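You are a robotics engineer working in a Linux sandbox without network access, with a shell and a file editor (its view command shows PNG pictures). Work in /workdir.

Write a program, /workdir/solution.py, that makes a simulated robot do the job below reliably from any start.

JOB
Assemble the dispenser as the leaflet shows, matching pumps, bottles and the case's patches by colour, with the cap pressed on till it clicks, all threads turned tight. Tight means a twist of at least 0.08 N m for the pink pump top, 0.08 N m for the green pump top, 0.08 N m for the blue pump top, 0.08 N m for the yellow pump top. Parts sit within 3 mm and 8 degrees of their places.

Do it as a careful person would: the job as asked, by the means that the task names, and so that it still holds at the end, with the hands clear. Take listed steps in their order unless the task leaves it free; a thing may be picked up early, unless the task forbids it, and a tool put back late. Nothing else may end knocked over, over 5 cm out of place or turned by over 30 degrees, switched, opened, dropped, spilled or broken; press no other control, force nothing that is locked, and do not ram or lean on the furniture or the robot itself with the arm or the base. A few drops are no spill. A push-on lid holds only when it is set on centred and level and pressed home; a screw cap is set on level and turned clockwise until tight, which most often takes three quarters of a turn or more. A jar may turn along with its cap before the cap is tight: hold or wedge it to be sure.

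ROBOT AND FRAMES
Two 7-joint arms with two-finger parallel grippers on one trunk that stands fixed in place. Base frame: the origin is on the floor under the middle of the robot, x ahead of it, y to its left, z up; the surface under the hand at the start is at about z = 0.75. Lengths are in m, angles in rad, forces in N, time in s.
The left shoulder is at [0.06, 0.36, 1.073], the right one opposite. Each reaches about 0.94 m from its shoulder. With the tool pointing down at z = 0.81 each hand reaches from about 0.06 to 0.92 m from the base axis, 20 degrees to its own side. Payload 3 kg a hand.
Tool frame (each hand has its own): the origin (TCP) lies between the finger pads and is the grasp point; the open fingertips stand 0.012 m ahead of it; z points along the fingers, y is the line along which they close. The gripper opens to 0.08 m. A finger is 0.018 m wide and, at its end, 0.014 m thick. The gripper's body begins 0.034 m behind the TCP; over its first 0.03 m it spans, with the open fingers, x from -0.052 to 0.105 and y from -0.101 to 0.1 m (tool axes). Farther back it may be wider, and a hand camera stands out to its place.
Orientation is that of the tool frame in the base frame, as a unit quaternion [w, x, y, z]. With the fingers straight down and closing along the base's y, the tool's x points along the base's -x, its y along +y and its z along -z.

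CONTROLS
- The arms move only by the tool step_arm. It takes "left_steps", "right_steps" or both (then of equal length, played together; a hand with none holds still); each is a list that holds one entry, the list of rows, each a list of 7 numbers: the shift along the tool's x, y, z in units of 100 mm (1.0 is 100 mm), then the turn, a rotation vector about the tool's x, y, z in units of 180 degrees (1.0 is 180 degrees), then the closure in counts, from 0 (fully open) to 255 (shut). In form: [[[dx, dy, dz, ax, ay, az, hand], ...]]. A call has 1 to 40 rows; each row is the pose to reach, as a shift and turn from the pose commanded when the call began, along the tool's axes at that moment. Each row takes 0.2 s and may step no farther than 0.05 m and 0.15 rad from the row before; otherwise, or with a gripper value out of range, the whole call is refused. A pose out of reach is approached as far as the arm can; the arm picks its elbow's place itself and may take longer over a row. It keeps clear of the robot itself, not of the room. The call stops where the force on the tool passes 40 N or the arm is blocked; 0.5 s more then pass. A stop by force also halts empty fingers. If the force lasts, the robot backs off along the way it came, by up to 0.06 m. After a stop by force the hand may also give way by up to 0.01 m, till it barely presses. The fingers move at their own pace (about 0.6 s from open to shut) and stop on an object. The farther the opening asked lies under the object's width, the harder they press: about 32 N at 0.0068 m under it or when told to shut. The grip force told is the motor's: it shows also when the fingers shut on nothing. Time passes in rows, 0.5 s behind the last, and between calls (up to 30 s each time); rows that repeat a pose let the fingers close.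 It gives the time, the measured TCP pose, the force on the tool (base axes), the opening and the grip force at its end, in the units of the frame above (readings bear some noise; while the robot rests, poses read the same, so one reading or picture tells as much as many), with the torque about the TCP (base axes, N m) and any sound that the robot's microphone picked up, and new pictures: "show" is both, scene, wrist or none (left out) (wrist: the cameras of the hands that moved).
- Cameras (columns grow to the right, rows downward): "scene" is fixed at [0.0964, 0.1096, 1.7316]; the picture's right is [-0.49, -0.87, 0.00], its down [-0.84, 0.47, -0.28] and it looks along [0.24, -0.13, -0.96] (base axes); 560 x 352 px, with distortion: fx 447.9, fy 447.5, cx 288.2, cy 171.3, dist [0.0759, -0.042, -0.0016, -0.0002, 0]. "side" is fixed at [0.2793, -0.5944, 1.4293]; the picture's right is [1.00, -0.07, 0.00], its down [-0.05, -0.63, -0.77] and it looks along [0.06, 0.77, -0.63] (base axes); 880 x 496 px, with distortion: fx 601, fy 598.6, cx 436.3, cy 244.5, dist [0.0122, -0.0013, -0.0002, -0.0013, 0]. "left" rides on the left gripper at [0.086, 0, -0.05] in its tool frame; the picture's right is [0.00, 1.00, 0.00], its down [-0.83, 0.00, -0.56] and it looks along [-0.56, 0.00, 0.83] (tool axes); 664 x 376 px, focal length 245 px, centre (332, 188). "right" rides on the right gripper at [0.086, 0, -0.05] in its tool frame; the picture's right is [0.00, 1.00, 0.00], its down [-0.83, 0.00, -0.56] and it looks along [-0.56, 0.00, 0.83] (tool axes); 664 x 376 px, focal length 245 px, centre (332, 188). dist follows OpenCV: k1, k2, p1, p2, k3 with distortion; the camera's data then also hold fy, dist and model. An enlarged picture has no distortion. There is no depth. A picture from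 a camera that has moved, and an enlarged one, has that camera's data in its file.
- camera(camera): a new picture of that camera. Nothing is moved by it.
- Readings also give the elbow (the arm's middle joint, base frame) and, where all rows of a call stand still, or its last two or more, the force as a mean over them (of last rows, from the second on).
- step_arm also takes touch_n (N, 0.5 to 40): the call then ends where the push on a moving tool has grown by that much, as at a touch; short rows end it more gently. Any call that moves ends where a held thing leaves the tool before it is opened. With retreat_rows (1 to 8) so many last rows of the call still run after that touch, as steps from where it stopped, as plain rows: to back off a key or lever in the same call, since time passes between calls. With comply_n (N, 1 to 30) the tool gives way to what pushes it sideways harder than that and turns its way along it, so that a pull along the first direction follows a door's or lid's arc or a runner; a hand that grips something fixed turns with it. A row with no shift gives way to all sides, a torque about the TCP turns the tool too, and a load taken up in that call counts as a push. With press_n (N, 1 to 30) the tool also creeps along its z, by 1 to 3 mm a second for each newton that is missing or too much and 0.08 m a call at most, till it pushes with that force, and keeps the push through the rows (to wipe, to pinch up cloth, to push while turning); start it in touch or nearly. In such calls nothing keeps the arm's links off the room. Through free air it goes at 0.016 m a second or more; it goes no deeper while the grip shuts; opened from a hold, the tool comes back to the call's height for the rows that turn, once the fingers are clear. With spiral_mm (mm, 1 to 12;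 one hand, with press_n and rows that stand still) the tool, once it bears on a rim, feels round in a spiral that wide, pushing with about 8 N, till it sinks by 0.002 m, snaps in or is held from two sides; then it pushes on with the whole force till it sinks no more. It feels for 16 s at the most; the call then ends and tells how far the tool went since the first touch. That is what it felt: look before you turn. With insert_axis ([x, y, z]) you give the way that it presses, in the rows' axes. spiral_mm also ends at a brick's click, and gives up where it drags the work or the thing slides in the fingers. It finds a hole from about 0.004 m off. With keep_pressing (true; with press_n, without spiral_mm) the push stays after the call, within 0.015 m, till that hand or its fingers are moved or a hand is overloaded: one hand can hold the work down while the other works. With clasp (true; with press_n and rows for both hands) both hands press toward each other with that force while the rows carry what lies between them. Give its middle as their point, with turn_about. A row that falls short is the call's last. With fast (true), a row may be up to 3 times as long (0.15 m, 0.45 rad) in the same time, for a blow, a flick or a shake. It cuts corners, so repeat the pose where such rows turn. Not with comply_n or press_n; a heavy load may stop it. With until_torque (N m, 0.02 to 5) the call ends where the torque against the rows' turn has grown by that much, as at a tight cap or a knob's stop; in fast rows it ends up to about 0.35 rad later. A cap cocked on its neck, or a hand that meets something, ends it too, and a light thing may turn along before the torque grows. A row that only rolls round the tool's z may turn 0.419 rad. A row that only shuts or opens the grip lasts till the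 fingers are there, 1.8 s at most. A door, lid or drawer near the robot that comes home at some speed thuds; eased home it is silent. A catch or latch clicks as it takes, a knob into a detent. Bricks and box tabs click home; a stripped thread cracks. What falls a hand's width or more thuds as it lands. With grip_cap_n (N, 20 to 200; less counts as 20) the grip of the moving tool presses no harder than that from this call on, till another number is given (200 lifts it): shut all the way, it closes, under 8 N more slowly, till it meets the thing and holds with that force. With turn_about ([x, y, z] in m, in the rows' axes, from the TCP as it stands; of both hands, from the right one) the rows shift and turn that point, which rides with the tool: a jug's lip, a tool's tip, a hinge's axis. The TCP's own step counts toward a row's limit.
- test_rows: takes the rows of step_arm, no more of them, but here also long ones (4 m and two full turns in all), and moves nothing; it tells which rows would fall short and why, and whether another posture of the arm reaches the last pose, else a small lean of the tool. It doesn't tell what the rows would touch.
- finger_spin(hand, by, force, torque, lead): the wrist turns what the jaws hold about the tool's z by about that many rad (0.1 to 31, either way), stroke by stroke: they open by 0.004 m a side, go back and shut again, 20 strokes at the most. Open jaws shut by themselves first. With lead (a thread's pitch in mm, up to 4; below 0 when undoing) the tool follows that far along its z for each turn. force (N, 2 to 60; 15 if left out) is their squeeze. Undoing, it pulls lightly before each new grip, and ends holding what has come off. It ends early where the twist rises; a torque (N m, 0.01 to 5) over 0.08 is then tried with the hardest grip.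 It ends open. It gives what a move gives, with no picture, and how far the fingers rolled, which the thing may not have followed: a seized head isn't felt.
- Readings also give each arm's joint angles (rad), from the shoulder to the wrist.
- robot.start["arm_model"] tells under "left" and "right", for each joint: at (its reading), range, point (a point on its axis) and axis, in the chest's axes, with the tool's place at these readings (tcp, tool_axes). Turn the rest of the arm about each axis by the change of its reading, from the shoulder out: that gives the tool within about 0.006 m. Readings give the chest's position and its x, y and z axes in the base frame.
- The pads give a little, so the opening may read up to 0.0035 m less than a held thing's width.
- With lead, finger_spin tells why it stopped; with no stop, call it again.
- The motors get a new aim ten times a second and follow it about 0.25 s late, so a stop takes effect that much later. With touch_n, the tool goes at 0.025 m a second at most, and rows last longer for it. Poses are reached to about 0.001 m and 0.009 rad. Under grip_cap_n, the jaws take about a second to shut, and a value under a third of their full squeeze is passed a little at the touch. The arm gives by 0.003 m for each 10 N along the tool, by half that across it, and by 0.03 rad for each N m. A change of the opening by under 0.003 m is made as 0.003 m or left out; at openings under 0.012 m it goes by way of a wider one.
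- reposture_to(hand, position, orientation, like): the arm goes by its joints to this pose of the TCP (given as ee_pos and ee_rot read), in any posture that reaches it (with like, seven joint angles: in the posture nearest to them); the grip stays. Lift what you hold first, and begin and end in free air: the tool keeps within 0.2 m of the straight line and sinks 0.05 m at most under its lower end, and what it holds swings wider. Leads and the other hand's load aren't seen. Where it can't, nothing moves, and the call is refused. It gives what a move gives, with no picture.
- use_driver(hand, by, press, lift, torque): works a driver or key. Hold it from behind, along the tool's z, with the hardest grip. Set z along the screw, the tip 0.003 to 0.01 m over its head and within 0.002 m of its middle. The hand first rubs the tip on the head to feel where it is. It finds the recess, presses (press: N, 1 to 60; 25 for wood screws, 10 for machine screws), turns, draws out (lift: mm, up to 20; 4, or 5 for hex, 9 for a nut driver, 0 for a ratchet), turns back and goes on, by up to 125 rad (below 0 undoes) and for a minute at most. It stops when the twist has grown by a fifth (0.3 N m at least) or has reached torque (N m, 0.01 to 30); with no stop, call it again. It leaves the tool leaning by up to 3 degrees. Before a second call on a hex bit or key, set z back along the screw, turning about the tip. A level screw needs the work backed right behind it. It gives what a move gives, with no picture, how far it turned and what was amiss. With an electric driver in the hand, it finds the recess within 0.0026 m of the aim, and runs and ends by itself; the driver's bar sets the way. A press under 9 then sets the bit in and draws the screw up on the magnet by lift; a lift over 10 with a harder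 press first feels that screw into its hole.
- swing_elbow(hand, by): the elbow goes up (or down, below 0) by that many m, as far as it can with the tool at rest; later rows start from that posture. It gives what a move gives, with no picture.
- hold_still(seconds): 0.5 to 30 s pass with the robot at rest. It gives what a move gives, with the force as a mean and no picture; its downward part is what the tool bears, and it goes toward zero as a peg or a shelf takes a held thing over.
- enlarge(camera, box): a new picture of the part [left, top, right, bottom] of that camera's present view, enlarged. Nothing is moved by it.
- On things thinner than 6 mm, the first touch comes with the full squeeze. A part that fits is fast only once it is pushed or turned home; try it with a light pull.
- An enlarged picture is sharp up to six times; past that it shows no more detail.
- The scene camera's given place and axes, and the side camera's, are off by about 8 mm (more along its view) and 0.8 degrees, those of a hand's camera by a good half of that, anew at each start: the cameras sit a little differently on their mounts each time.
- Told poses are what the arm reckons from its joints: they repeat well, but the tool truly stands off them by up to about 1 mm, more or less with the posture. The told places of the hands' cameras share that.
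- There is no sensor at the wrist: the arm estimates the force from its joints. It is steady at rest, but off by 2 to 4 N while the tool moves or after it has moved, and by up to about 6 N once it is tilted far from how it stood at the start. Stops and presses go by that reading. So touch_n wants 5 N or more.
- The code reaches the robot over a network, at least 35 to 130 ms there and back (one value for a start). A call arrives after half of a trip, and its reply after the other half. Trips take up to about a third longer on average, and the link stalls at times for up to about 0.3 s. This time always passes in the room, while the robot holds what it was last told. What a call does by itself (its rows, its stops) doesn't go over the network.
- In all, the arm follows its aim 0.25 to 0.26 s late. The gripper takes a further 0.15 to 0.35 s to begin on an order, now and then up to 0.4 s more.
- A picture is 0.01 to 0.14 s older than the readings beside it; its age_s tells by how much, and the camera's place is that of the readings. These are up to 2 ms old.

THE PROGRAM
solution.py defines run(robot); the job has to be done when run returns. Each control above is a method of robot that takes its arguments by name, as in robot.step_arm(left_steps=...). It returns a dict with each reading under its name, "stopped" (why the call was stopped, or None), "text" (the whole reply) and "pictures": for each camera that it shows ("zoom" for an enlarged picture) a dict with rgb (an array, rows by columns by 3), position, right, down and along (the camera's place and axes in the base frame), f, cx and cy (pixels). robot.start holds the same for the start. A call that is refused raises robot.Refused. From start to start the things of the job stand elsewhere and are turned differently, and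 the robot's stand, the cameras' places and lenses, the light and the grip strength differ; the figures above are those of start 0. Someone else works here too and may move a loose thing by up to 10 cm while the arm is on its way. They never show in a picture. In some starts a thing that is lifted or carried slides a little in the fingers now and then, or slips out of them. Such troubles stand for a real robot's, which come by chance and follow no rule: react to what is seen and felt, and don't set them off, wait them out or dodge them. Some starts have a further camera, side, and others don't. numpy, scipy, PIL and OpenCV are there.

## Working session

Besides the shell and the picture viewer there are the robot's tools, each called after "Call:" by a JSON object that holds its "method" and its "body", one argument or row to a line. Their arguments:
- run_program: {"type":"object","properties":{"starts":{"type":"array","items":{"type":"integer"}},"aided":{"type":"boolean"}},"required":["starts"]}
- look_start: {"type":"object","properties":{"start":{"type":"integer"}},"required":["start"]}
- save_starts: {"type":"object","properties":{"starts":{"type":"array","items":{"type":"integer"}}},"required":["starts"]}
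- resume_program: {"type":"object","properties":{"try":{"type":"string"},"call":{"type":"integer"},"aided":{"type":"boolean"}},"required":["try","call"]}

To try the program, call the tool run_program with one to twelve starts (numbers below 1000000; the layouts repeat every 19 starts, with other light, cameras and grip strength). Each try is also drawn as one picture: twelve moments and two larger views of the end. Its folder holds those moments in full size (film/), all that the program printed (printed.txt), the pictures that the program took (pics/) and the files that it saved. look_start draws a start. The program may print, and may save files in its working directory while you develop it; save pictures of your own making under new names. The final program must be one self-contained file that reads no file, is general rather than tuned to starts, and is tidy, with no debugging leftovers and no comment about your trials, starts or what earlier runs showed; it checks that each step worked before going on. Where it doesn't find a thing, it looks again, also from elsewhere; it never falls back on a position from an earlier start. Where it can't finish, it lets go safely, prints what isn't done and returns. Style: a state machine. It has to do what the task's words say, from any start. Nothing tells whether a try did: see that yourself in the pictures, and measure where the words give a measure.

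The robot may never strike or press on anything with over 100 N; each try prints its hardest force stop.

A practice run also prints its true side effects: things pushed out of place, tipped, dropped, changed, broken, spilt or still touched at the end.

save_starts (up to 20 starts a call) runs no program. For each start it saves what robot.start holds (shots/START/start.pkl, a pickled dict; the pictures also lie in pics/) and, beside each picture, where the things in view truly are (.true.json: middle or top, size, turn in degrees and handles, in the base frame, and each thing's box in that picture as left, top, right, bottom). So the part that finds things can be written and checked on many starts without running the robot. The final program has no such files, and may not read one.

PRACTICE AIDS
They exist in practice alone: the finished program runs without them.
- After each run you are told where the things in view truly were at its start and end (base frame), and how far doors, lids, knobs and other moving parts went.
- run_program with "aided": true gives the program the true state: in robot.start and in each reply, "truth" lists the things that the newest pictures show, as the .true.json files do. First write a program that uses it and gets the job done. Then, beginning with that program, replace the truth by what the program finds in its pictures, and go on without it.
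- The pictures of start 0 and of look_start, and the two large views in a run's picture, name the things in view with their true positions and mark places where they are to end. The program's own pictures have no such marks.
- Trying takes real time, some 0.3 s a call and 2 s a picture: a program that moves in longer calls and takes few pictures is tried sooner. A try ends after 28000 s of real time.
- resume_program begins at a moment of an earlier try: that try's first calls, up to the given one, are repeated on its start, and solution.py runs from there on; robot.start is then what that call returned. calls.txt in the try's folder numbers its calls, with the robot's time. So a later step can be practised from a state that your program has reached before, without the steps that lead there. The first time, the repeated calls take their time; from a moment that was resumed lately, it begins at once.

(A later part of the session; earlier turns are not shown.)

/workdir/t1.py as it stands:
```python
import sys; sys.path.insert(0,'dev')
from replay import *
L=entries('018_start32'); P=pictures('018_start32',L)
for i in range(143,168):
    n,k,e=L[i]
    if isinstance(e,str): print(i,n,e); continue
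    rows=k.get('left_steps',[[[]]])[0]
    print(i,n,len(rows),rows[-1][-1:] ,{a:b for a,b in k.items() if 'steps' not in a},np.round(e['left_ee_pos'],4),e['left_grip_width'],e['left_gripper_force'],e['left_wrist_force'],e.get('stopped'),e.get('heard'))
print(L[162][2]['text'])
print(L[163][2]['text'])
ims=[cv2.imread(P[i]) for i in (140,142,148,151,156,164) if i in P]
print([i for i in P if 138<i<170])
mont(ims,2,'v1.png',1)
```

```bash
cd /workdir; sed -i "s/    if isinstance(e,str): print(i,n,e); continue/    if isinstance(e,str) or 'left_ee_pos' not in e: print(i,n); continue/" t1.py; python3 t1.py
```

```text
143 enlarge
144 step_arm 2 [140] {} [0.4105 0.1852 0.8741] 0.036 0.1 [1.2, -0.8, 0.5] None None
145 step_arm 5 [140] {'touch_n': 6} [0.4104 0.1859 0.8547] 0.036 0.1 [0.3, -2.1, 0.4] None None
146 step_arm 1 [255] {} [0.4102 0.1859 0.8547] 0.0185 38.1 [0.2, -2.1, 0.3] None None
147 step_arm 3 [255] {} [0.4101 0.1863 0.8805] 0.0185 38.3 [1.1, -2.4, 1.6] None None
148 enlarge
149 step_arm 9 [255] {} [0.4382 0.0657 0.968 ] 0.0185 38.0 [-0.2, -1.9, 0.9] None None
150 step_arm 2 [255] {} [0.4384 0.0673 0.9624] 0.0185 37.7 [1.5, -0.4, -0.7] None None
151 enlarge
152 step_arm 2 [255] {} [0.4368 0.069  0.9627] 0.0185 37.8 [0.6, -0.4, -1.3] None None
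153 step_arm 2 [255] {} [0.4367 0.0689 0.9627] 0.0185 37.8 [1.8, -2.0, -2.2] None None
154 step_arm 2 [255] {} [0.4363 0.0698 0.9624] 0.0185 37.7 [1.1, -1.7, 1.1] None None
155 step_arm 14 [255] {'touch_n': 6} [0.4365 0.0698 0.9067] 0.0185 37.9 [0.6, -1.5, 0.1] None None
156 enlarge
157 step_arm 2 [255] {} [0.4365 0.0698 0.9065] 0.0185 38.2 [-0.1, -1.7, -0.3] None None
158 step_arm 2 [255] {} [0.4365 0.0698 0.9064] 0.0185 38.4 [0.3, -0.8, -0.1] None None
159 step_arm 2 [255] {} [0.4359 0.0687 0.9065] 0.0185 37.5 [1.9, -1.0, -0.7] None None
160 step_arm 2 [255] {} [0.4361 0.0692 0.9064] 0.0185 37.8 [0.7, -1.7, -0.5] None None
161 step_arm 17 [255] {'touch_n': 6} [0.4364 0.0693 0.8459] 0.0185 37.8 [0.3, -0.8, -0.7] stopped in row 17 (left hand): the force on the tool changed by as much as was asked; the commanded pose now lies on the row's line, as far along as the tool got None
162 step_arm 1 [169] {} [0.4363 0.0693 0.8458] 0.0266 0.2 [0.6, -0.1, -1.6] None None
163 step_arm 6 [169] {} [0.4359 0.0699 0.9154] 0.0266 0.1 [1.2, -1.6, -1.1] None None
164 enlarge
165 step_arm 1 [140] {} [0.4359 0.0699 0.9153] 0.0356 0.0 [1.2, -1.6, -0.9] None None
166 step_arm 9 [140] {} [0.4355 0.0695 1.0606] 0.0356 0.0 [1.1, -0.9, -1.3] None None
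167 step_arm 17 [140] {} [0.3925 0.3306 1.0596] 0.0356 0.1 [1.4, 0.6, -1.6] None None
time_s: 324.8
left_ee_pos: [0.4363, 0.0693, 0.8458]
left_ee_rot: [-0.001, 0.754, 0.657, -0.001]
left_wrist_force: [0.6, -0.1, -1.6]
left_mean force: [0.59, -0.3, -1.29]
left_ft_torque: [0.04, 0.28, 0.12]
left_grip_width: 0.0266
left_gripper_force: 0.2
left_joint angles: [0.066, 0.258, 0.55, 2.473, -0.295, 0.468, -0.84]
left_elbow: [0.2048, 0.3071, 1.3611]
right_ee_pos: [0.3598, -0.3602, 1.42]
right_ee_rot: [0.0, 0.0, 1.0, 0.0]
right_wrist_force: [-1.9, -1.9, 0.6]
right_mean force: [-1.86, -1.9, 0.56]
right_ft_torque: [0.25, -0.06, 0.0]
right_grip_width: 0.0799
right_gripper_force: 0.1
right_joint angles: [0.412, -0.581, -0.211, 1.674, -0.129, 2.037, 0.175]
right_elbow: [-0.0308, -0.418, 1.381]
left joints allow a turn about the tool's z of: [3.316, -3.142]
chest position: [-0.0001, 0.0, 1.073]
chest axes: [[1.0, 0.0, 0.0], [0.0, 1.0, 0.0], [0.0, 0.0, 1.0]]
time_s: 326.7
left_ee_pos: [0.4359, 0.0699, 0.9154]
left_ee_rot: [-0.001, 0.754, 0.657, -0.001]
left_wrist_force: [1.2, -1.6, -1.1]
left_ft_torque: [0.18, 0.06, 0.04]
left_grip_width: 0.0266
left_gripper_force: 0.1
left_joint angles: [0.007, 0.051, 0.648, 2.475, -0.051, 0.63, -1.014]
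left_elbow: [0.142, 0.31, 1.385]
right_ee_pos: [0.3598, -0.3602, 1.42]
right_ee_rot: [0.0, 0.0, 1.0, 0.0]
right_wrist_force: [-0.6, -1.4, 1.2]
right_ft_torque: [0.07, -0.05, -0.03]
right_grip_width: 0.0799
right_gripper_force: 0.1
right_joint angles: [0.412, -0.581, -0.211, 1.674, -0.129, 2.037, 0.175]
right_elbow: [-0.0308, -0.418, 1.381]
left joints allow a turn about the tool's z of: [2.618, -2.967]
chest position: [-0.0001, 0.0, 1.073]
chest axes: [[1.0, 0.0, 0.0], [0.0, 1.0, 0.0], [0.0, 0.0, 1.0]]
[141, 143, 148, 151, 156, 164, 168, 169]
```

View /workdir/v1.png

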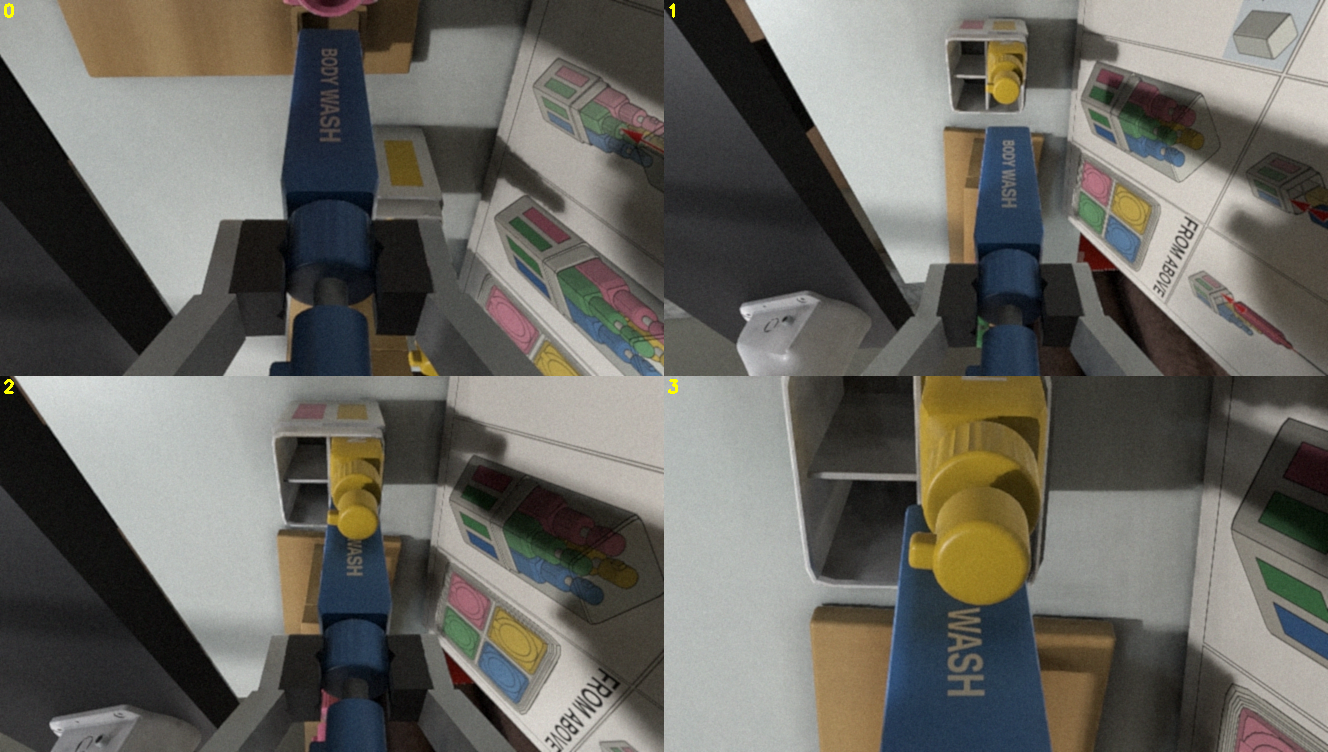

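```bash
cd /workdir; cat dev/s1.py
```

```text
"""Assemble the four-bottle pump dispenser.

For each colour, in the leaflet's order, the pump is screwed into its bottle while a
socket of the board holds the bottle, and the bottle is lowered into the case's cell
behind the patches of that colour.  The cap is pressed on last.

The things are found with the hand cameras, by fitting their known shapes to the
pictures.  The job itself is the state machine `Job` at the end of the file.
"""
import copy
import functools
import itertools
from collections import Counter, namedtuple

import cv2
import numpy as np
from scipy.optimize import least_squares
from scipy.spatial import ConvexHull
from scipy.spatial.transform import Rotation

MM = 0.001
DEG = np.pi / 180
X, Y, Z = np.eye(3)
QUARTERS = np.arange(4) * 90 * DEG
TABLE = 0.75
COLOURS = ("yellow", "blue", "pink", "green")       # in the leaflet's order


# ---------------------------------------------------------------------------- geometry

def turn(vector):
    return Rotation.from_rotvec(vector).as_matrix()


def turn_vector(matrix):
    return Rotation.from_matrix(matrix).as_rotvec()


def unit(vector):
    return vector / np.maximum(np.linalg.norm(vector, axis=-1, keepdims=True), 1e-12)


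def wrap(angle, period=2 * np.pi):
    return (angle + period / 2) % period - period / 2


def heading(vector):
    return np.arctan2(vector[1], vector[0])


def ramp(value, low, high):
    return np.clip((value - low) / (high - low), 0, 1)


class Pose:
    """A place and an orientation."""

    def __init__(self, pos=(0, 0, 0), rot=None):
        self.pos = np.array(pos, float)
        self.rot = np.eye(3) if rot is None else rot

    def __matmul__(self, other):
        return Pose(self.apply(other.pos), self.rot @ other.rot)

    def inverse(self):
        return Pose(-self.pos @ self.rot, self.rot.T)

    def apply(self, points):
        return np.asarray(points) @ self.rot.T + self.pos

    def shifted(self, shift):
        return Pose(self.pos + shift, self.rot)

    def turned(self, vector, about):
        rot = turn(vector)
        return Pose(about + rot @ (self.pos - about), rot @ self.rot)

    @property
    def axis(self):
        return self.rot[:, 2]

    @property
    def tilt(self):
        return np.arccos(np.clip(self.rot[2, 2], -1, 1))

    @property
    def yaw(self):
        return np.arctan2(self.rot[1, 0] - self.rot[0, 1], self.rot[0, 0] + self.rot[1, 1])


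def upright(pos, yaw=0.0):
    return Pose(pos, turn(Z * yaw))


def spun(pose, angle):
    """The pose turned about its own long axis."""
    return pose @ upright((0, 0, 0), angle)


def lying(direction):
    """The orientation of a thing that lies flat with its top toward that heading."""
    return turn(Z * direction) @ turn(Y * 90 * DEG)


def levelled(pose):
    """The same lying pose, rolled about its long axis till its y is level."""
    across = unit(np.cross(Z, pose.axis))
    return Pose(pose.pos, np.c_[np.cross(across, pose.axis), across, pose.axis])


def pointing_down(yaw=0.0, pitch=0.0):
    """A tool orientation.  At yaw 0 the camera is on the -x side; pitch raises it."""
    return turn(Z * yaw) @ np.diag([-1.0, 1.0, -1.0]) @ turn(Y * pitch)


# ------------------------------------------------------------------------------ shapes
# Sizes are given in mm.  The z of each shape is its long axis, and its front faces -x.

def ring(radius, z):
    angles = np.arange(24) * 15 * DEG
    return np.c_[radius * np.cos(angles), radius * np.sin(angles), np.full(24, z)] * MM


def square(half, z, corner):
    """A square with rounded corners."""
    points = []
    for k, (i, j) in enumerate([(1, 1), (-1, 1), (-1, -1), (1, -1)]):
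        for angle in (90 * k + np.array([0, 45, 90])) * DEG:
            points.append([i * (half - corner) + corner * np.cos(angle),
                           j * (half - corner) + corner * np.sin(angle), z])
    return np.array(points) * MM


def block(xs, ys, zs):
    return np.array(list(itertools.product(xs, ys, zs))) * MM


def rectangle(xs, ys, zs):
    """Corners in their order round a rectangle; one of the three holds a single value."""
    return block(xs, ys, zs)[[0, 1, 3, 2]]


class Solid:
    """A convex piece of a thing.  Its outline is looked for in the given material."""

    def __init__(self, material, *point_sets):
        self.material = material
        self.points = np.vstack(point_sets)
        self.planes = np.unique(ConvexHull(self.points).equations.round(7), axis=0)

    def crossings(self, eye, points):
        """For each sight line and each face: at what share of its length it meets the face's plane, and how fast."""
        rate = (points - eye) @ self.planes[:, :3].T + 1e-12
        return -(self.planes[:, :3] @ eye + self.planes[:, 3]) / rate, rate

    def hides(self, eye, points, reach=1.0):
        """Which sight lines from the eye pass through this piece before `reach` of their length."""
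        crossing, rate = self.crossings(eye, points)
        enters = np.where(rate < 0, crossing, 0).max(axis=1)
        leaves = np.where(rate > 0, crossing, reach).min(axis=1)
        return enters < np.minimum(leaves, reach)

    def glares(self, eye, points, directions):
        """Which points of the outline border a face that is seen so flat that it mirrors its background."""
        inward = unit(np.cross(directions, points - eye))
        inward *= np.sign((inward * (self.points.mean(axis=0) - points)).sum(axis=1, keepdims=True))
        crossing, rate = self.crossings(eye, points + inward * 0.8 * MM)
        face = np.where(rate < 0, crossing, 0).argmax(axis=1)
        return -rate[np.arange(len(points)), face] < 0.17 * np.linalg.norm(points - eye, axis=1)


class Mark:
    """A closed line on a face.  Inside it there is more (sign 1) or less (-1) of the material."""

    def __init__(self, material, points, normal=Z, sign=1):
        self.material, self.points, self.normal, self.sign = material, points, normal, sign


class Shape:
    """Solids and marks to fit, and spots (material, weight, points, normal) to search by."""

    def __init__(self, solids, marks=(), spots=()):
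        self.solids, self.marks, self.spots = list(solids), list(marks), list(spots)
        self.points = np.vstack([solid.points for solid in self.solids])
        self.middle = (self.points.min(axis=0) + self.points.max(axis=0)) / 2
        self.radius = np.linalg.norm(self.points - self.middle, axis=1).max()


BOTTLE_HALF = 11.4 * MM
BOTTLE_HEIGHT = 89 * MM
PUMP_LOOSE = 82 * MM            # collar's lower edge over the bottle's foot, just set on
PUMP_TIGHT = 78 * MM            # the same, screwed home
PUMP_TUBE = 70 * MM             # from the collar's lower edge to the tube's end
COLLAR_RADIUS = 9.7 * MM
THREAD_PITCH = 2.5 * MM
THREAD_TURN = 541 * DEG         # from setting on to tight
CASE_RIM = 60 * MM
CASE_DIVIDER = 56 * MM
CASE_FLOOR = 2 * MM
CELL_OFFSET = 12.7 * MM
CELLS = {"yellow": (1, 1), "blue": (1, -1), "pink": (-1, 1), "green": (-1, -1)}
CAP_HEIGHT = 69 * MM
CAP_SEAT = 50 * MM              # cap's lower edge over the case's foot when it is home
BOARD_TOP = 12 * MM
SOCKET_TOP = 26 * MM
SOCKETS = [np.array([40, y, 12]) * MM for y in (-81, -27, 27, 81)]
RACK_TOP = 88 * MM


def bottle_body(colour, *shoulder):
    return Solid(colour, square(8.3, 0, 1.2), square(11.4, 2.8, 1.2), square(11.4, 73.6, 1.2),
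                 square(10.5, 76.3, 1.2), ring(*shoulder))


def pump_solids(colour, z=0):
    return [Solid(colour, ring(9.1, z), ring(9.7, z + 0.6), ring(9.7, z + 13.6), ring(8.7, z + 14.6)),
            Solid(None, ring(3.5, z + 14), ring(3.5, z + 21)),
            Solid(colour, ring(7.1, z + 20.7), ring(7.1, z + 32), ring(6, z + 33.1))]


def bottle_shape(colour):
    return Shape([bottle_body(colour, 7.5, 80.3), Solid(colour, ring(7.5, 78), ring(7.5, 89))],
                 [Mark("light", ring(5.4, 89), sign=-1)],
                 [(colour, 1, block([0], [0], range(8, 89, 13)), None),
                  (colour, 1, block((-7, 7), (-7, 7), (20, 45, 70)), None),
                  (colour, -0.4, block((-20, 20), (-20, 20), (20, 45, 70)), None),
                  (colour, -1, block([0], [0], (-14, 104)), None)])


def pump_shape(colour):
    tube = [Solid("plain", ring(4.3, 0), ring(4.3, -10), ring(1.6, -16)),
            Solid("plain", ring(1.6, -15), ring(1.6, -70))]
    return Shape(pump_solids(colour) + tube, [],
                 [(colour, 2, block([0], [0], (4, 10, 24, 30)), None),
                  (colour, 1, block((-5, 5), (-5, 5), [8]), None),
                  (colour, -0.5, block((-15, 15), (-15, 15), (8, 26)), None),
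                  (colour, -1, block([0], [0], (-25, 48)), None)])


def dispenser_shape(colour, collar_height):
    """A bottle with its pump on."""
    return Shape([bottle_body(colour, 9, 78.2)] + pump_solids(colour, collar_height / MM), [],
                 [(colour, 1, block([0], [0], (8, 22, 36, 50, 64, 76, 86, 105)), None),
                  (colour, 1, block((-7, 7), (-7, 7), (20, 45, 70)), None),
                  (colour, -0.4, block((-20, 20), (-20, 20), (20, 50, 90)), None),
                  (colour, -1, block([0], [0], (-14, 126)), None)])


def case_shape():
    marks = [Mark("light", square(26.6, 60, 5)), Mark("light", square(25, 60, 4), sign=-1),
             Mark("light", rectangle((-21, 21), (-0.9, 0.9), [56])),
             Mark("light", rectangle((-0.9, 0.9), (-21, 21), [56]))]
    spots = []
    for colour, (i, j) in CELLS.items():
        for normal, order in ((i * X, [0, 1, 2]), (j * Y, [1, 0, 2])):
            out, side = (i, j) if order[0] == 0 else (j, i)
            patch = rectangle([29.2 * out], (3.6 * side, 19.4 * side), (12.8, 44.4))
            marks.append(Mark(colour, patch[:, order], normal))
            inside = block([29.2 * out], (8 * side, 15 * side), (19, 29, 39))
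            around = block([29.2 * out], [11.6 * side], (5, 53))
            spots += [(colour, 1, inside[:, order], normal), (colour, -1, around[:, order], normal)]
    return Shape([Solid(None, square(28.6, 0, 6), square(28.6, 50, 6)),
                  Solid(None, square(26.1, 50, 5), square(26.1, 55.5, 5))], marks, spots)


def cap_shape():
    return Shape([Solid("plain", square(28.9, 0, 4.5), square(28.9, 69, 4.5))],
                 [Mark("plain", square(28.9, 69, 4.5))])


def board_shape():
    solids = [Solid("wood", block((-80, 80), (-110, 110), (0, 12)))]
    marks = []
    for socket in SOCKETS:
        middle = socket * [1, 1, 0]
        solids.append(Solid(None, square(15.3, 12, 4) + middle, square(15.3, 25.7, 4) + middle))
        marks += [Mark("plain", square(15.5, 26, 4) + middle),
                  Mark("light", square(12.6, 25.8, 2) + middle, sign=-1)]
    around = np.vstack([block((-92, 92), (-90, -30, 30, 90), [6]),
                        block((-60, 0, 60), (-122, 122), [6])])
    return Shape(solids, marks, [("wood", 1, block((-70, -25, 25, 70), range(-100, 101, 50), [12]), None),
                                 ("wood", -1, around, None)])


def rack_shape():
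    around = np.vstack([block((-64, 64), (-90, -30, 30, 90), [5]), block((-30, 30), (-130, 130), [5]),
                        block([0], (-130, 130), [88])])
    return Shape([Solid("wood", block((-50, 50), (-115, 115), (0, 10))),
                  Solid("wood", block((-20, 20), (-108, 108), (82, 88))),
                  Solid("wood", block((-20, 20), (-108, -102), (10, 82))),
                  Solid("wood", block((-20, 20), (102, 108), (10, 82)))], [],
                 [("wood", 1, block((-40, 40), range(-105, 106, 70), [10]), None),
                  ("wood", 1, block((-12, 12), (-100, -54, 0, 54, 100), [88]), None),
                  ("wood", -1, around, None)])


def finger_blocks(opening):
    """The fingers at that opening, in the tool frame."""
    pieces = [((-9, 9), (0, 14), (-9, 11)), ((-10, 10), (6, 20), (-18, -9)),
              ((-11, 11), (12, 27), (-36, -18))]
    return [block(xs, side * (np.array(ys) + opening / 2 / MM), zs)
            for side in (-1, 1) for xs, ys, zs in pieces]


def surface_points(corners, spacing):
    """Points all over the faces of a block."""
    low, high = corners.min(axis=0), corners.max(axis=0)
    counts = np.ceil((high - low) / spacing).astype(int) + 1
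    points = np.array(list(itertools.product(*map(np.linspace, low, high, counts))))
    return points[((points == low) | (points == high)).any(axis=1)]


@functools.lru_cache(maxsize=None)
def finger_points(opening):
    return np.vstack([surface_points(corners, 4 * MM) for corners in finger_blocks(opening)])


HAND_POINTS = np.vstack([surface_points(block(xs, ys, zs), spacing * MM) for xs, ys, zs, spacing in [
    ((-24, 24), (-101, 101), (-60, -35), 10), ((-32, 32), (-104, 104), (-110, -60), 20),
    ((-52, -20), (-30, 30), (-85, -45), 12), ((66, 105), (-20, 20), (-75, -34), 10),
    ((20, 90), (-20, 20), (-110, -60), 20), ((-55, 55), (-55, 55), (-270, -110), 30)]])


class Thing:
    """A thing on the table.  Its pose is None while it is not known."""

    def __init__(self, name, shape, least_quality=0.5, colour=None):
        self.name, self.shape, self.least_quality, self.colour = name, shape, least_quality, colour
        self.host, self.place, self.handled = None, None, False

    @property
    def held(self):
        return self.host is not None and not isinstance(self.host, Thing)

    def put(self, place, host=None):
        """Note its place: in the base frame, or in a host (a thing or a hand) that it goes along with."""
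        self.host, self.place = host, place

    @property
    def pose(self):
        if self.host is None:
            return self.place
        return None if self.host.pose is None else self.host.pose @ self.place

    @property
    def middle(self):
        return self.pose.apply(self.shape.middle)

    @property
    def points(self):
        return self.pose.apply(self.shape.points)

    @property
    def pieces(self):
        return [self.pose.apply(solid.points) for solid in self.shape.solids]

    @property
    def stands(self):
        return self.pose.tilt < 25 * DEG
```

```bash
cd /workdir; cat dev/s3.py
```

```text
# --------------------------------------------------------------------------- the table

class Leaflet:
    """The leaning leaflet, as an obstacle.  Its pose is that of the middle of its lower edge."""

    HALF_WIDTH, LEAN, HEIGHT, DEPTH = 0.21, 0.153, 0.265, 0.195

    def __init__(self, pose, margin):
        self.pose, self.margin = pose, margin

    @classmethod
    def among(cls, points, views):
        """Find the leaning plane on which most of these points lie, then its edges in the views."""
        points = points[(points[:, 2] > TABLE + 0.02) & (points[:, 2] < TABLE + 0.3)]
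        best = (0, None, None)
        for yaw in np.arange(-30, 30, 0.5) * DEG:
            foot = points[:, :2] @ [np.cos(yaw), np.sin(yaw)] - (points[:, 2] - TABLE) * cls.LEAN / cls.HEIGHT
            on_plane = np.abs(foot - foot[::5, None]) < 2 * MM
            if on_plane.size and on_plane.sum(axis=1).max() > best[0]:
                chosen = on_plane[on_plane.sum(axis=1).argmax()]
                best = (chosen.sum(), upright(Z * TABLE, yaw) @ Pose(X * np.median(foot[chosen])), chosen)
        count, pose, chosen = best
        if count < 30:
            return None
        along = np.sort(pose.inverse().apply(points[chosen])[:, 1])
        within = np.searchsorted(along, along + 2 * cls.HALF_WIDTH)
        first = (within - np.arange(len(along))).argmax()
        pose = pose @ Pose(Y * (along[first] + along[within[first] - 1]) / 2)
        face = np.array([(share * cls.LEAN, side * cls.HALF_WIDTH, share * cls.HEIGHT)
                         for share, side in ((0, -1), (0, 1), (1, 1), (1, -1))])
        sheet = Shape([Solid(None, face + X * MM, face + X * 2 * MM)],
                      [Mark("plain", face, unit(np.array([-cls.HEIGHT, 0, cls.LEAN])))])
        guesses = [pose @ Pose(Y * aside) for aside in np.arange(-40, 41, 10) * MM]
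        found, quality = max((fit(sheet, guess, views, (2, 5, 0, 0, 0, 0.3), axes=pose.rot) for guess in guesses),
                             key=lambda result: result[1])
        return cls(found, 0.01) if quality > 0.45 else cls(pose, 0.03)

    def height(self, points):
        """Its height over the table above these points."""
        back, along = np.moveaxis(self.pose.inverse().apply(points)[..., :2], -1, 0)
        covered = (np.abs(along) < self.HALF_WIDTH + self.margin) & (back > 0) & (back < self.DEPTH)
        return covered * (np.minimum(back / self.LEAN, 1) * self.HEIGHT + 2 * MM)


class Table:
    """What is known about the things on the table, and the ways to find them in pictures."""

    def __init__(self):
        self.leaflet = None
        self.bare = None
        self.board = Thing("board", board_shape(), 0.4)
        self.rack = Thing("rack", rack_shape(), 0.45)
        self.case = Thing("case", case_shape(), 0.42)
        self.cap = Thing("cap", cap_shape(), 0.57)
        self.bottles = {colour: Thing(colour + " bottle", bottle_shape(colour), colour=colour) for colour in COLOURS}
        self.pumps = {colour: Thing(colour + " pump", pump_shape(colour), colour=colour) for colour in COLOURS}
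        self.tight = set()

    def all_things(self):
        return [self.board, self.rack, self.case, *self.bottles.values(), *self.pumps.values(), self.cap]

    def things(self, *but):
        """The things on the table whose poses are known."""
        return [thing for thing in self.all_things()
                if thing.pose is not None and not thing.held and thing not in but]

    def opaque(self, *but):
        return self.things(self.cap, *but)

    def is_pump(self, thing):
        return thing in self.pumps.values()

    def is_dispenser(self, thing):
        """Is it a bottle with its pump screwed tight?"""
        return thing.colour in self.tight

    def home(self, thing):
        """What the thing goes into, and its place there."""
        if thing is self.cap:
            return self.case, Z * CAP_SEAT
        if self.is_pump(thing):
            return self.bottles[thing.colour], Z * PUMP_LOOSE
        return self.case, np.array([*np.multiply(CELLS[thing.colour], CELL_OFFSET), CASE_FLOOR])

    def at_home(self, thing):
        host, place = self.home(thing)
        known = self.things()
        return (thing in known and host in known and thing.stands
                and np.linalg.norm(host.pose.apply(place) - thing.pose.pos) < 7 * MM)

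    def note_arrivals(self):
        """A pump on its bottle is one thing with it from now on, and a dispenser goes along with the case."""
        for colour, bottle in self.bottles.items():
            pump = self.pumps.get(colour)
            if pump is not None and self.at_home(pump):
                nozzle = pump.pose.yaw - THREAD_TURN - bottle.pose.yaw      # where it will point once it is tight
                bottle.put(spun(bottle.pose, nozzle - wrap(nozzle, 90 * DEG)))
                bottle.shape = dispenser_shape(colour, PUMP_LOOSE)
                del self.pumps[colour]
            elif self.is_dispenser(bottle) and self.at_home(bottle):
                bottle.put(Pose(self.home(bottle)[1]), self.case)

    def in_socket(self, thing):
        if thing not in self.things() or not thing.stands:
            return False
        gaps = self.board.pose.apply(SOCKETS) - thing.pose.pos
        return np.linalg.norm(gaps[:, :2], axis=1).min() < 12 * MM and abs(gaps[0, 2]) < 6 * MM

    def remoteness(self, points):
        """How far these points are from the middle of the work."""
        return np.linalg.norm(points - self.board.pose.pos - [0, -0.08, 0], axis=-1)

    def allowed(self, middles):
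        """Where a thing of the job may be: near the board and not inside of the leaflet."""
        if self.board.pose is None:
            return np.linalg.norm(middles - [0.5, 0, TABLE], axis=1) < 0.65
        near = self.remoteness(middles) < 0.5
        return near if self.leaflet is None else near & (self.leaflet.height(middles) < 0.04)

    def rested(self, thing, pose):
        """The pose as it must be if the thing stands or lies flat on a known top; otherwise None."""
        if pose.tilt < 7 * DEG:
            rot = turn(Z * pose.yaw)
        elif abs(pose.tilt - 90 * DEG) < 5 * DEG and not self.is_pump(thing):
            rot = lying(heading(pose.axis))
        else:
            return None
        level = Pose(pose.apply(thing.shape.middle) - rot @ thing.shape.middle, rot)
        foot = level.pos[2] if pose.tilt < 7 * DEG else level.apply(thing.shape.points)[:, 2].min()
        rise = min(TABLE + np.array([0, BOARD_TOP, RACK_TOP]) - foot, key=abs)
        return level.shifted(Z * rise) if abs(rise) < 4.5 * MM else None

    def measure(self, thing, guess, views, shift=3, others=()):
        """Fit a thing near a guess that may be off by that many mm.

        Returns its pose and the share of its edges that were found."""
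        def fitted(start, *spread):
            return fit(thing.shape, start, views, spread, self.opaque(thing) + list(others),
                       start.apply(thing.shape.middle))

        yaw = 0 if self.is_pump(thing) else shift * MM / np.abs(thing.shape.points[:, :2]).max() / DEG
        tries = []
        if guess.tilt > 25 * DEG:
            yaw = 2 * shift
            pose, quality = fitted(guess, shift, shift, 2, 4, 4, yaw)
            tries.append((levelled(pose), quality))
        elif thing not in (self.board, self.rack, self.case):
            tries.append(fitted(guess, shift, shift, 1.5, 3, 3, yaw))
        rested = self.rested(thing, tries[0][0] if tries else guess)
        if rested is not None:
            pose, quality = fitted(rested, shift, shift, 0, 0, 0, yaw)
            tries.append((pose, quality + 0.08))
        return max(tries, key=lambda result: result[1], default=(guess, 0.0))

    def confirm(self, thing, views, shift=3, others=()):
        """Is the thing still about where it was?  If so, note its pose as it is now seen."""
        pose, quality = self.measure(thing, thing.pose, views, shift, others)
        if quality >= thing.least_quality:
            thing.put(pose)
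        return quality >= thing.least_quality

    def in_sight(self, thing, view, others):
        edges = visible_edges(thing.shape, thing.pose, view, self.opaque(thing) + list(others))
        return sum(len(points) for _, points, _, _ in edges) >= 25

    def height_error(self, views):
        """How much higher than they are the standing things appear in these views."""
        rises = [fit(thing.shape, thing.pose, views, (3, 3, 3, 0, 0, 0), self.opaque(thing))[0].pos - thing.pose.pos
                 for thing in self.opaque() if thing.pose.tilt < 0.01 * DEG]
        return np.mean(rises, axis=0)[2] if len(rises) > 3 else 0.0

    def find(self, thing, views):
        """Search the views for a thing, and note its pose, or None."""
        thing.put(None)
        best, shift = 0, 8 if thing in (self.board, self.rack) else 4
        for score, guess in self.candidates(thing, views):
            pose, quality = self.measure(thing, guess, views, shift)
            if thing is not self.board:
                quality -= max(0, self.remoteness(pose.pos) - 0.4) + 0.05 * (pose.tilt > 25 * DEG)
            if score > 0.4 and quality >= thing.least_quality and score + quality > best:
                best = score + quality
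                thing.put(pose)

    def update(self, views):
        """Bring all that lies free on the table up to date."""
        free = [thing for thing in self.all_things() if thing.host is None]
        lost = [thing for thing in free if thing.pose is None or not self.confirm(thing, views)]
        for thing in lost:
            thing.put(None)
        for thing in lost:
            if thing is self.board or self.board.pose is not None:
                self.find(thing, views)
        if self.board.pose is not None:
            self.note_arrivals()
            self.bare = BareTable(self, views)

    def candidates(self, thing, views):
        """Likely poses of a thing, with their scores."""
        ways = np.arange(0, 360, 15) * DEG
        floors = (TABLE, TABLE + BOARD_TOP)

        def found(rests, count=3):
            explained = [] if thing is self.board else self.opaque(self.board, self.rack)
            return search(thing.shape, rests, views, self.allowed, explained + [self.board] * (thing is self.rack), count)

        if thing in (self.board, self.rack):
            return found([(TABLE, turn(Z * yaw)) for yaw in np.arange(-80, 81, 10) * DEG])
        if thing is self.case:
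            return found([(z, turn(Z * way)) for way in ways for z in (TABLE, *floors)])
        host, place = self.home(thing)
        at_home = [(0.5, host.pose @ Pose(place))] if thing.handled and host.pose is not None else []
        if thing is self.cap:
            return at_home + self.cap_candidates(views)
        if self.is_pump(thing):
            rot = (self.rack.pose or Pose()).rot
            standing = [(score, Pose(pose.pos, rot)) for score, pose in found([(TABLE + RACK_TOP, rot)], 2)]
        else:
            standing = found([(z, np.eye(3)) for z in floors], 2)
            standing += [(score, spun(pose, yaw * DEG)) for score, pose in standing[:1] for yaw in (30, 60)]
        return at_home + standing + found([(z + thing.shape.points[:, 0].max(), lying(way))
                                           for way in ways for z in floors])

    def cap_candidates(self, views):
        """The cap has no colour of its own, so its outline is tried all over the table."""
        board = self.board
        local = block(range(-220, 160, 5), range(-400, 300, 5), [0])
        local = local[self.allowed(board.pose.apply(local) + X * 0.05)]
        for thing in self.opaque(board):
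            own = (thing.pose.inverse() @ board.pose).apply(local)
            nearest = np.clip(own, thing.shape.points.min(axis=0), thing.shape.points.max(axis=0))
            local = local[np.linalg.norm(own - nearest, axis=1) > 0.02]
        half = board.shape.points.max(axis=0)
        outward = (local - np.clip(local, -half, half)) @ board.pose.rot.T
        gap = np.linalg.norm(outward, axis=1, keepdims=True)
        slope = (gap < 0.04) * BOARD_TOP / (gap + 0.035)        # it leans where it overhangs the board
        places = np.tile(board.pose.apply(local) + Z * slope * 0.035, (9, 1))
        rotations = np.vstack([turn(np.cross(Z, unit(outward)) * slope) @ turn(Z * yaw)
                               for yaw in np.arange(0, 90, 10) * DEG])
        wide = [view for view in views if view.focal < 1.5 * FOCAL]
        scores = outline_scores(self.cap.shape, places, rotations, wide, self.opaque(board))
        return [(scores[i], Pose(places[i], rotations[i]))
                for i in distinct(scores, places, rotations[:, :, 2], 0.015, 10)]


class BareTable:
    """A map, in 1 mm cells, of where the pictures show nothing but the table's top."""

    SIZE, COARSE = np.array([800, 1200]), 4

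    def __init__(self, table, views):
        self.corner = table.board.pose.pos[:2] - [0.35, 0.7]
        cells = np.indices(self.SIZE // self.COARSE).transpose(1, 2, 0) * self.COARSE + self.COARSE / 2
        self.points = np.dstack([self.corner + cells * MM, np.full(cells.shape[:2], TABLE)])
        solids = [piece for thing in table.things() for piece in thing.pieces]
        votes = seen = 0
        for view in views:
            plain = cv2.GaussianBlur(view.map("plain"), (0, 0), 1.0)
            light = plain[..., 0]
            rough = np.hypot(cv2.Sobel(light, -1, 1, 0), cv2.Sobel(light, -1, 0, 1)) / 8
            even = (cv2.dilate(rough, np.ones((3, 3))) < 0.025) & (np.hypot(plain[..., 1], plain[..., 2]) < 0.12)
            even &= light > np.percentile(light, 80) - 0.9
            pixels = view.project(self.points)
            in_sight = view.read(view.without(view.map("open"), solids), pixels)
            votes, seen = votes + in_sight * view.read(even, pixels), seen + in_sight
        bare = (votes > 0.6 * seen).astype(np.uint8)
        self.mask = np.kron(bare, np.ones((self.COARSE, self.COARSE), np.uint8))
        for thing in table.things(table.board, table.rack):     # what they hide or shade is bare, too
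            cv2.fillConvexPoly(self.mask, self.outline(thing.points), 1)
            cv2.polylines(self.mask, [self.outline(thing.points)], True, 1, 70)

    def cells(self, points):
        return np.clip(((points[..., :2] - self.corner) / MM).astype(int), 0, self.SIZE - 1)

    def outline(self, points):
        return cv2.convexHull(self.cells(points)[:, ::-1].astype(np.int32))


class Relief:
    """The height of everything on the table, for keeping the hand and its load clear."""

    MARGINS = np.array([1.5, 3, 6, 12]) * MM
    UNKNOWN = 0.03                  # the height taken for whatever else lies on the table

    def __init__(self, table, without=None):
        self.bare, self.remoteness = table.bare, table.remoteness
        heights = np.where(self.bare.mask, 0, self.UNKNOWN).astype(np.float32)
        pieces = [piece for thing in table.things(without) for piece in thing.pieces]
        for points in sorted(pieces, key=lambda points: points[:, 2].max()):
            cv2.fillConvexPoly(heights, self.bare.outline(points), float(points[:, 2].max() - TABLE))
        if table.leaflet is not None:
            sheet = np.kron(table.leaflet.height(self.bare.points), np.ones((self.bare.COARSE,) * 2))
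            heights = np.maximum(heights, sheet.astype(np.float32))
        self.heights, self.grown, grown_by = heights, [], 0
        for margin in self.MARGINS:
            more = int(margin / MM) - grown_by
            heights = cv2.dilate(heights, cv2.getStructuringElement(cv2.MORPH_ELLIPSE, (2 * more + 1,) * 2))
            self.grown.append(heights + TABLE + margin)
            grown_by += more

    def lift(self, points, level=-1):
        """How far these points must rise to be clear by that level's margin."""
        row, column = self.bare.cells(points).T
        return (self.grown[level][row, column] - points[:, 2]).max()

    def blocked(self, points):
        """The share of these points that lie inside of something."""
        row, column = self.bare.cells(points).T
        return np.mean(self.heights[row, column] + TABLE > points[:, 2])

    def level(self, points):
        """How many of the margins these points keep."""
        return sum(self.lift(points, level) <= 0 for level in range(len(self.MARGINS)))

    def free_spots(self, radius, near, count):
        """Places on the bare table with that much room round them, the nearest first."""
        room = cv2.distanceTransform((self.heights == 0).astype(np.uint8), cv2.DIST_L2, 5)[::30, ::30]
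        spots = np.argwhere(room * MM > radius) * 30 * MM + self.bare.corner
        spots = np.c_[spots, np.full(len(spots), TABLE)]
        spots = spots[self.remoteness(spots) < 0.42]
        return spots[np.argsort(np.linalg.norm(spots - near, axis=1))[:count]]
```

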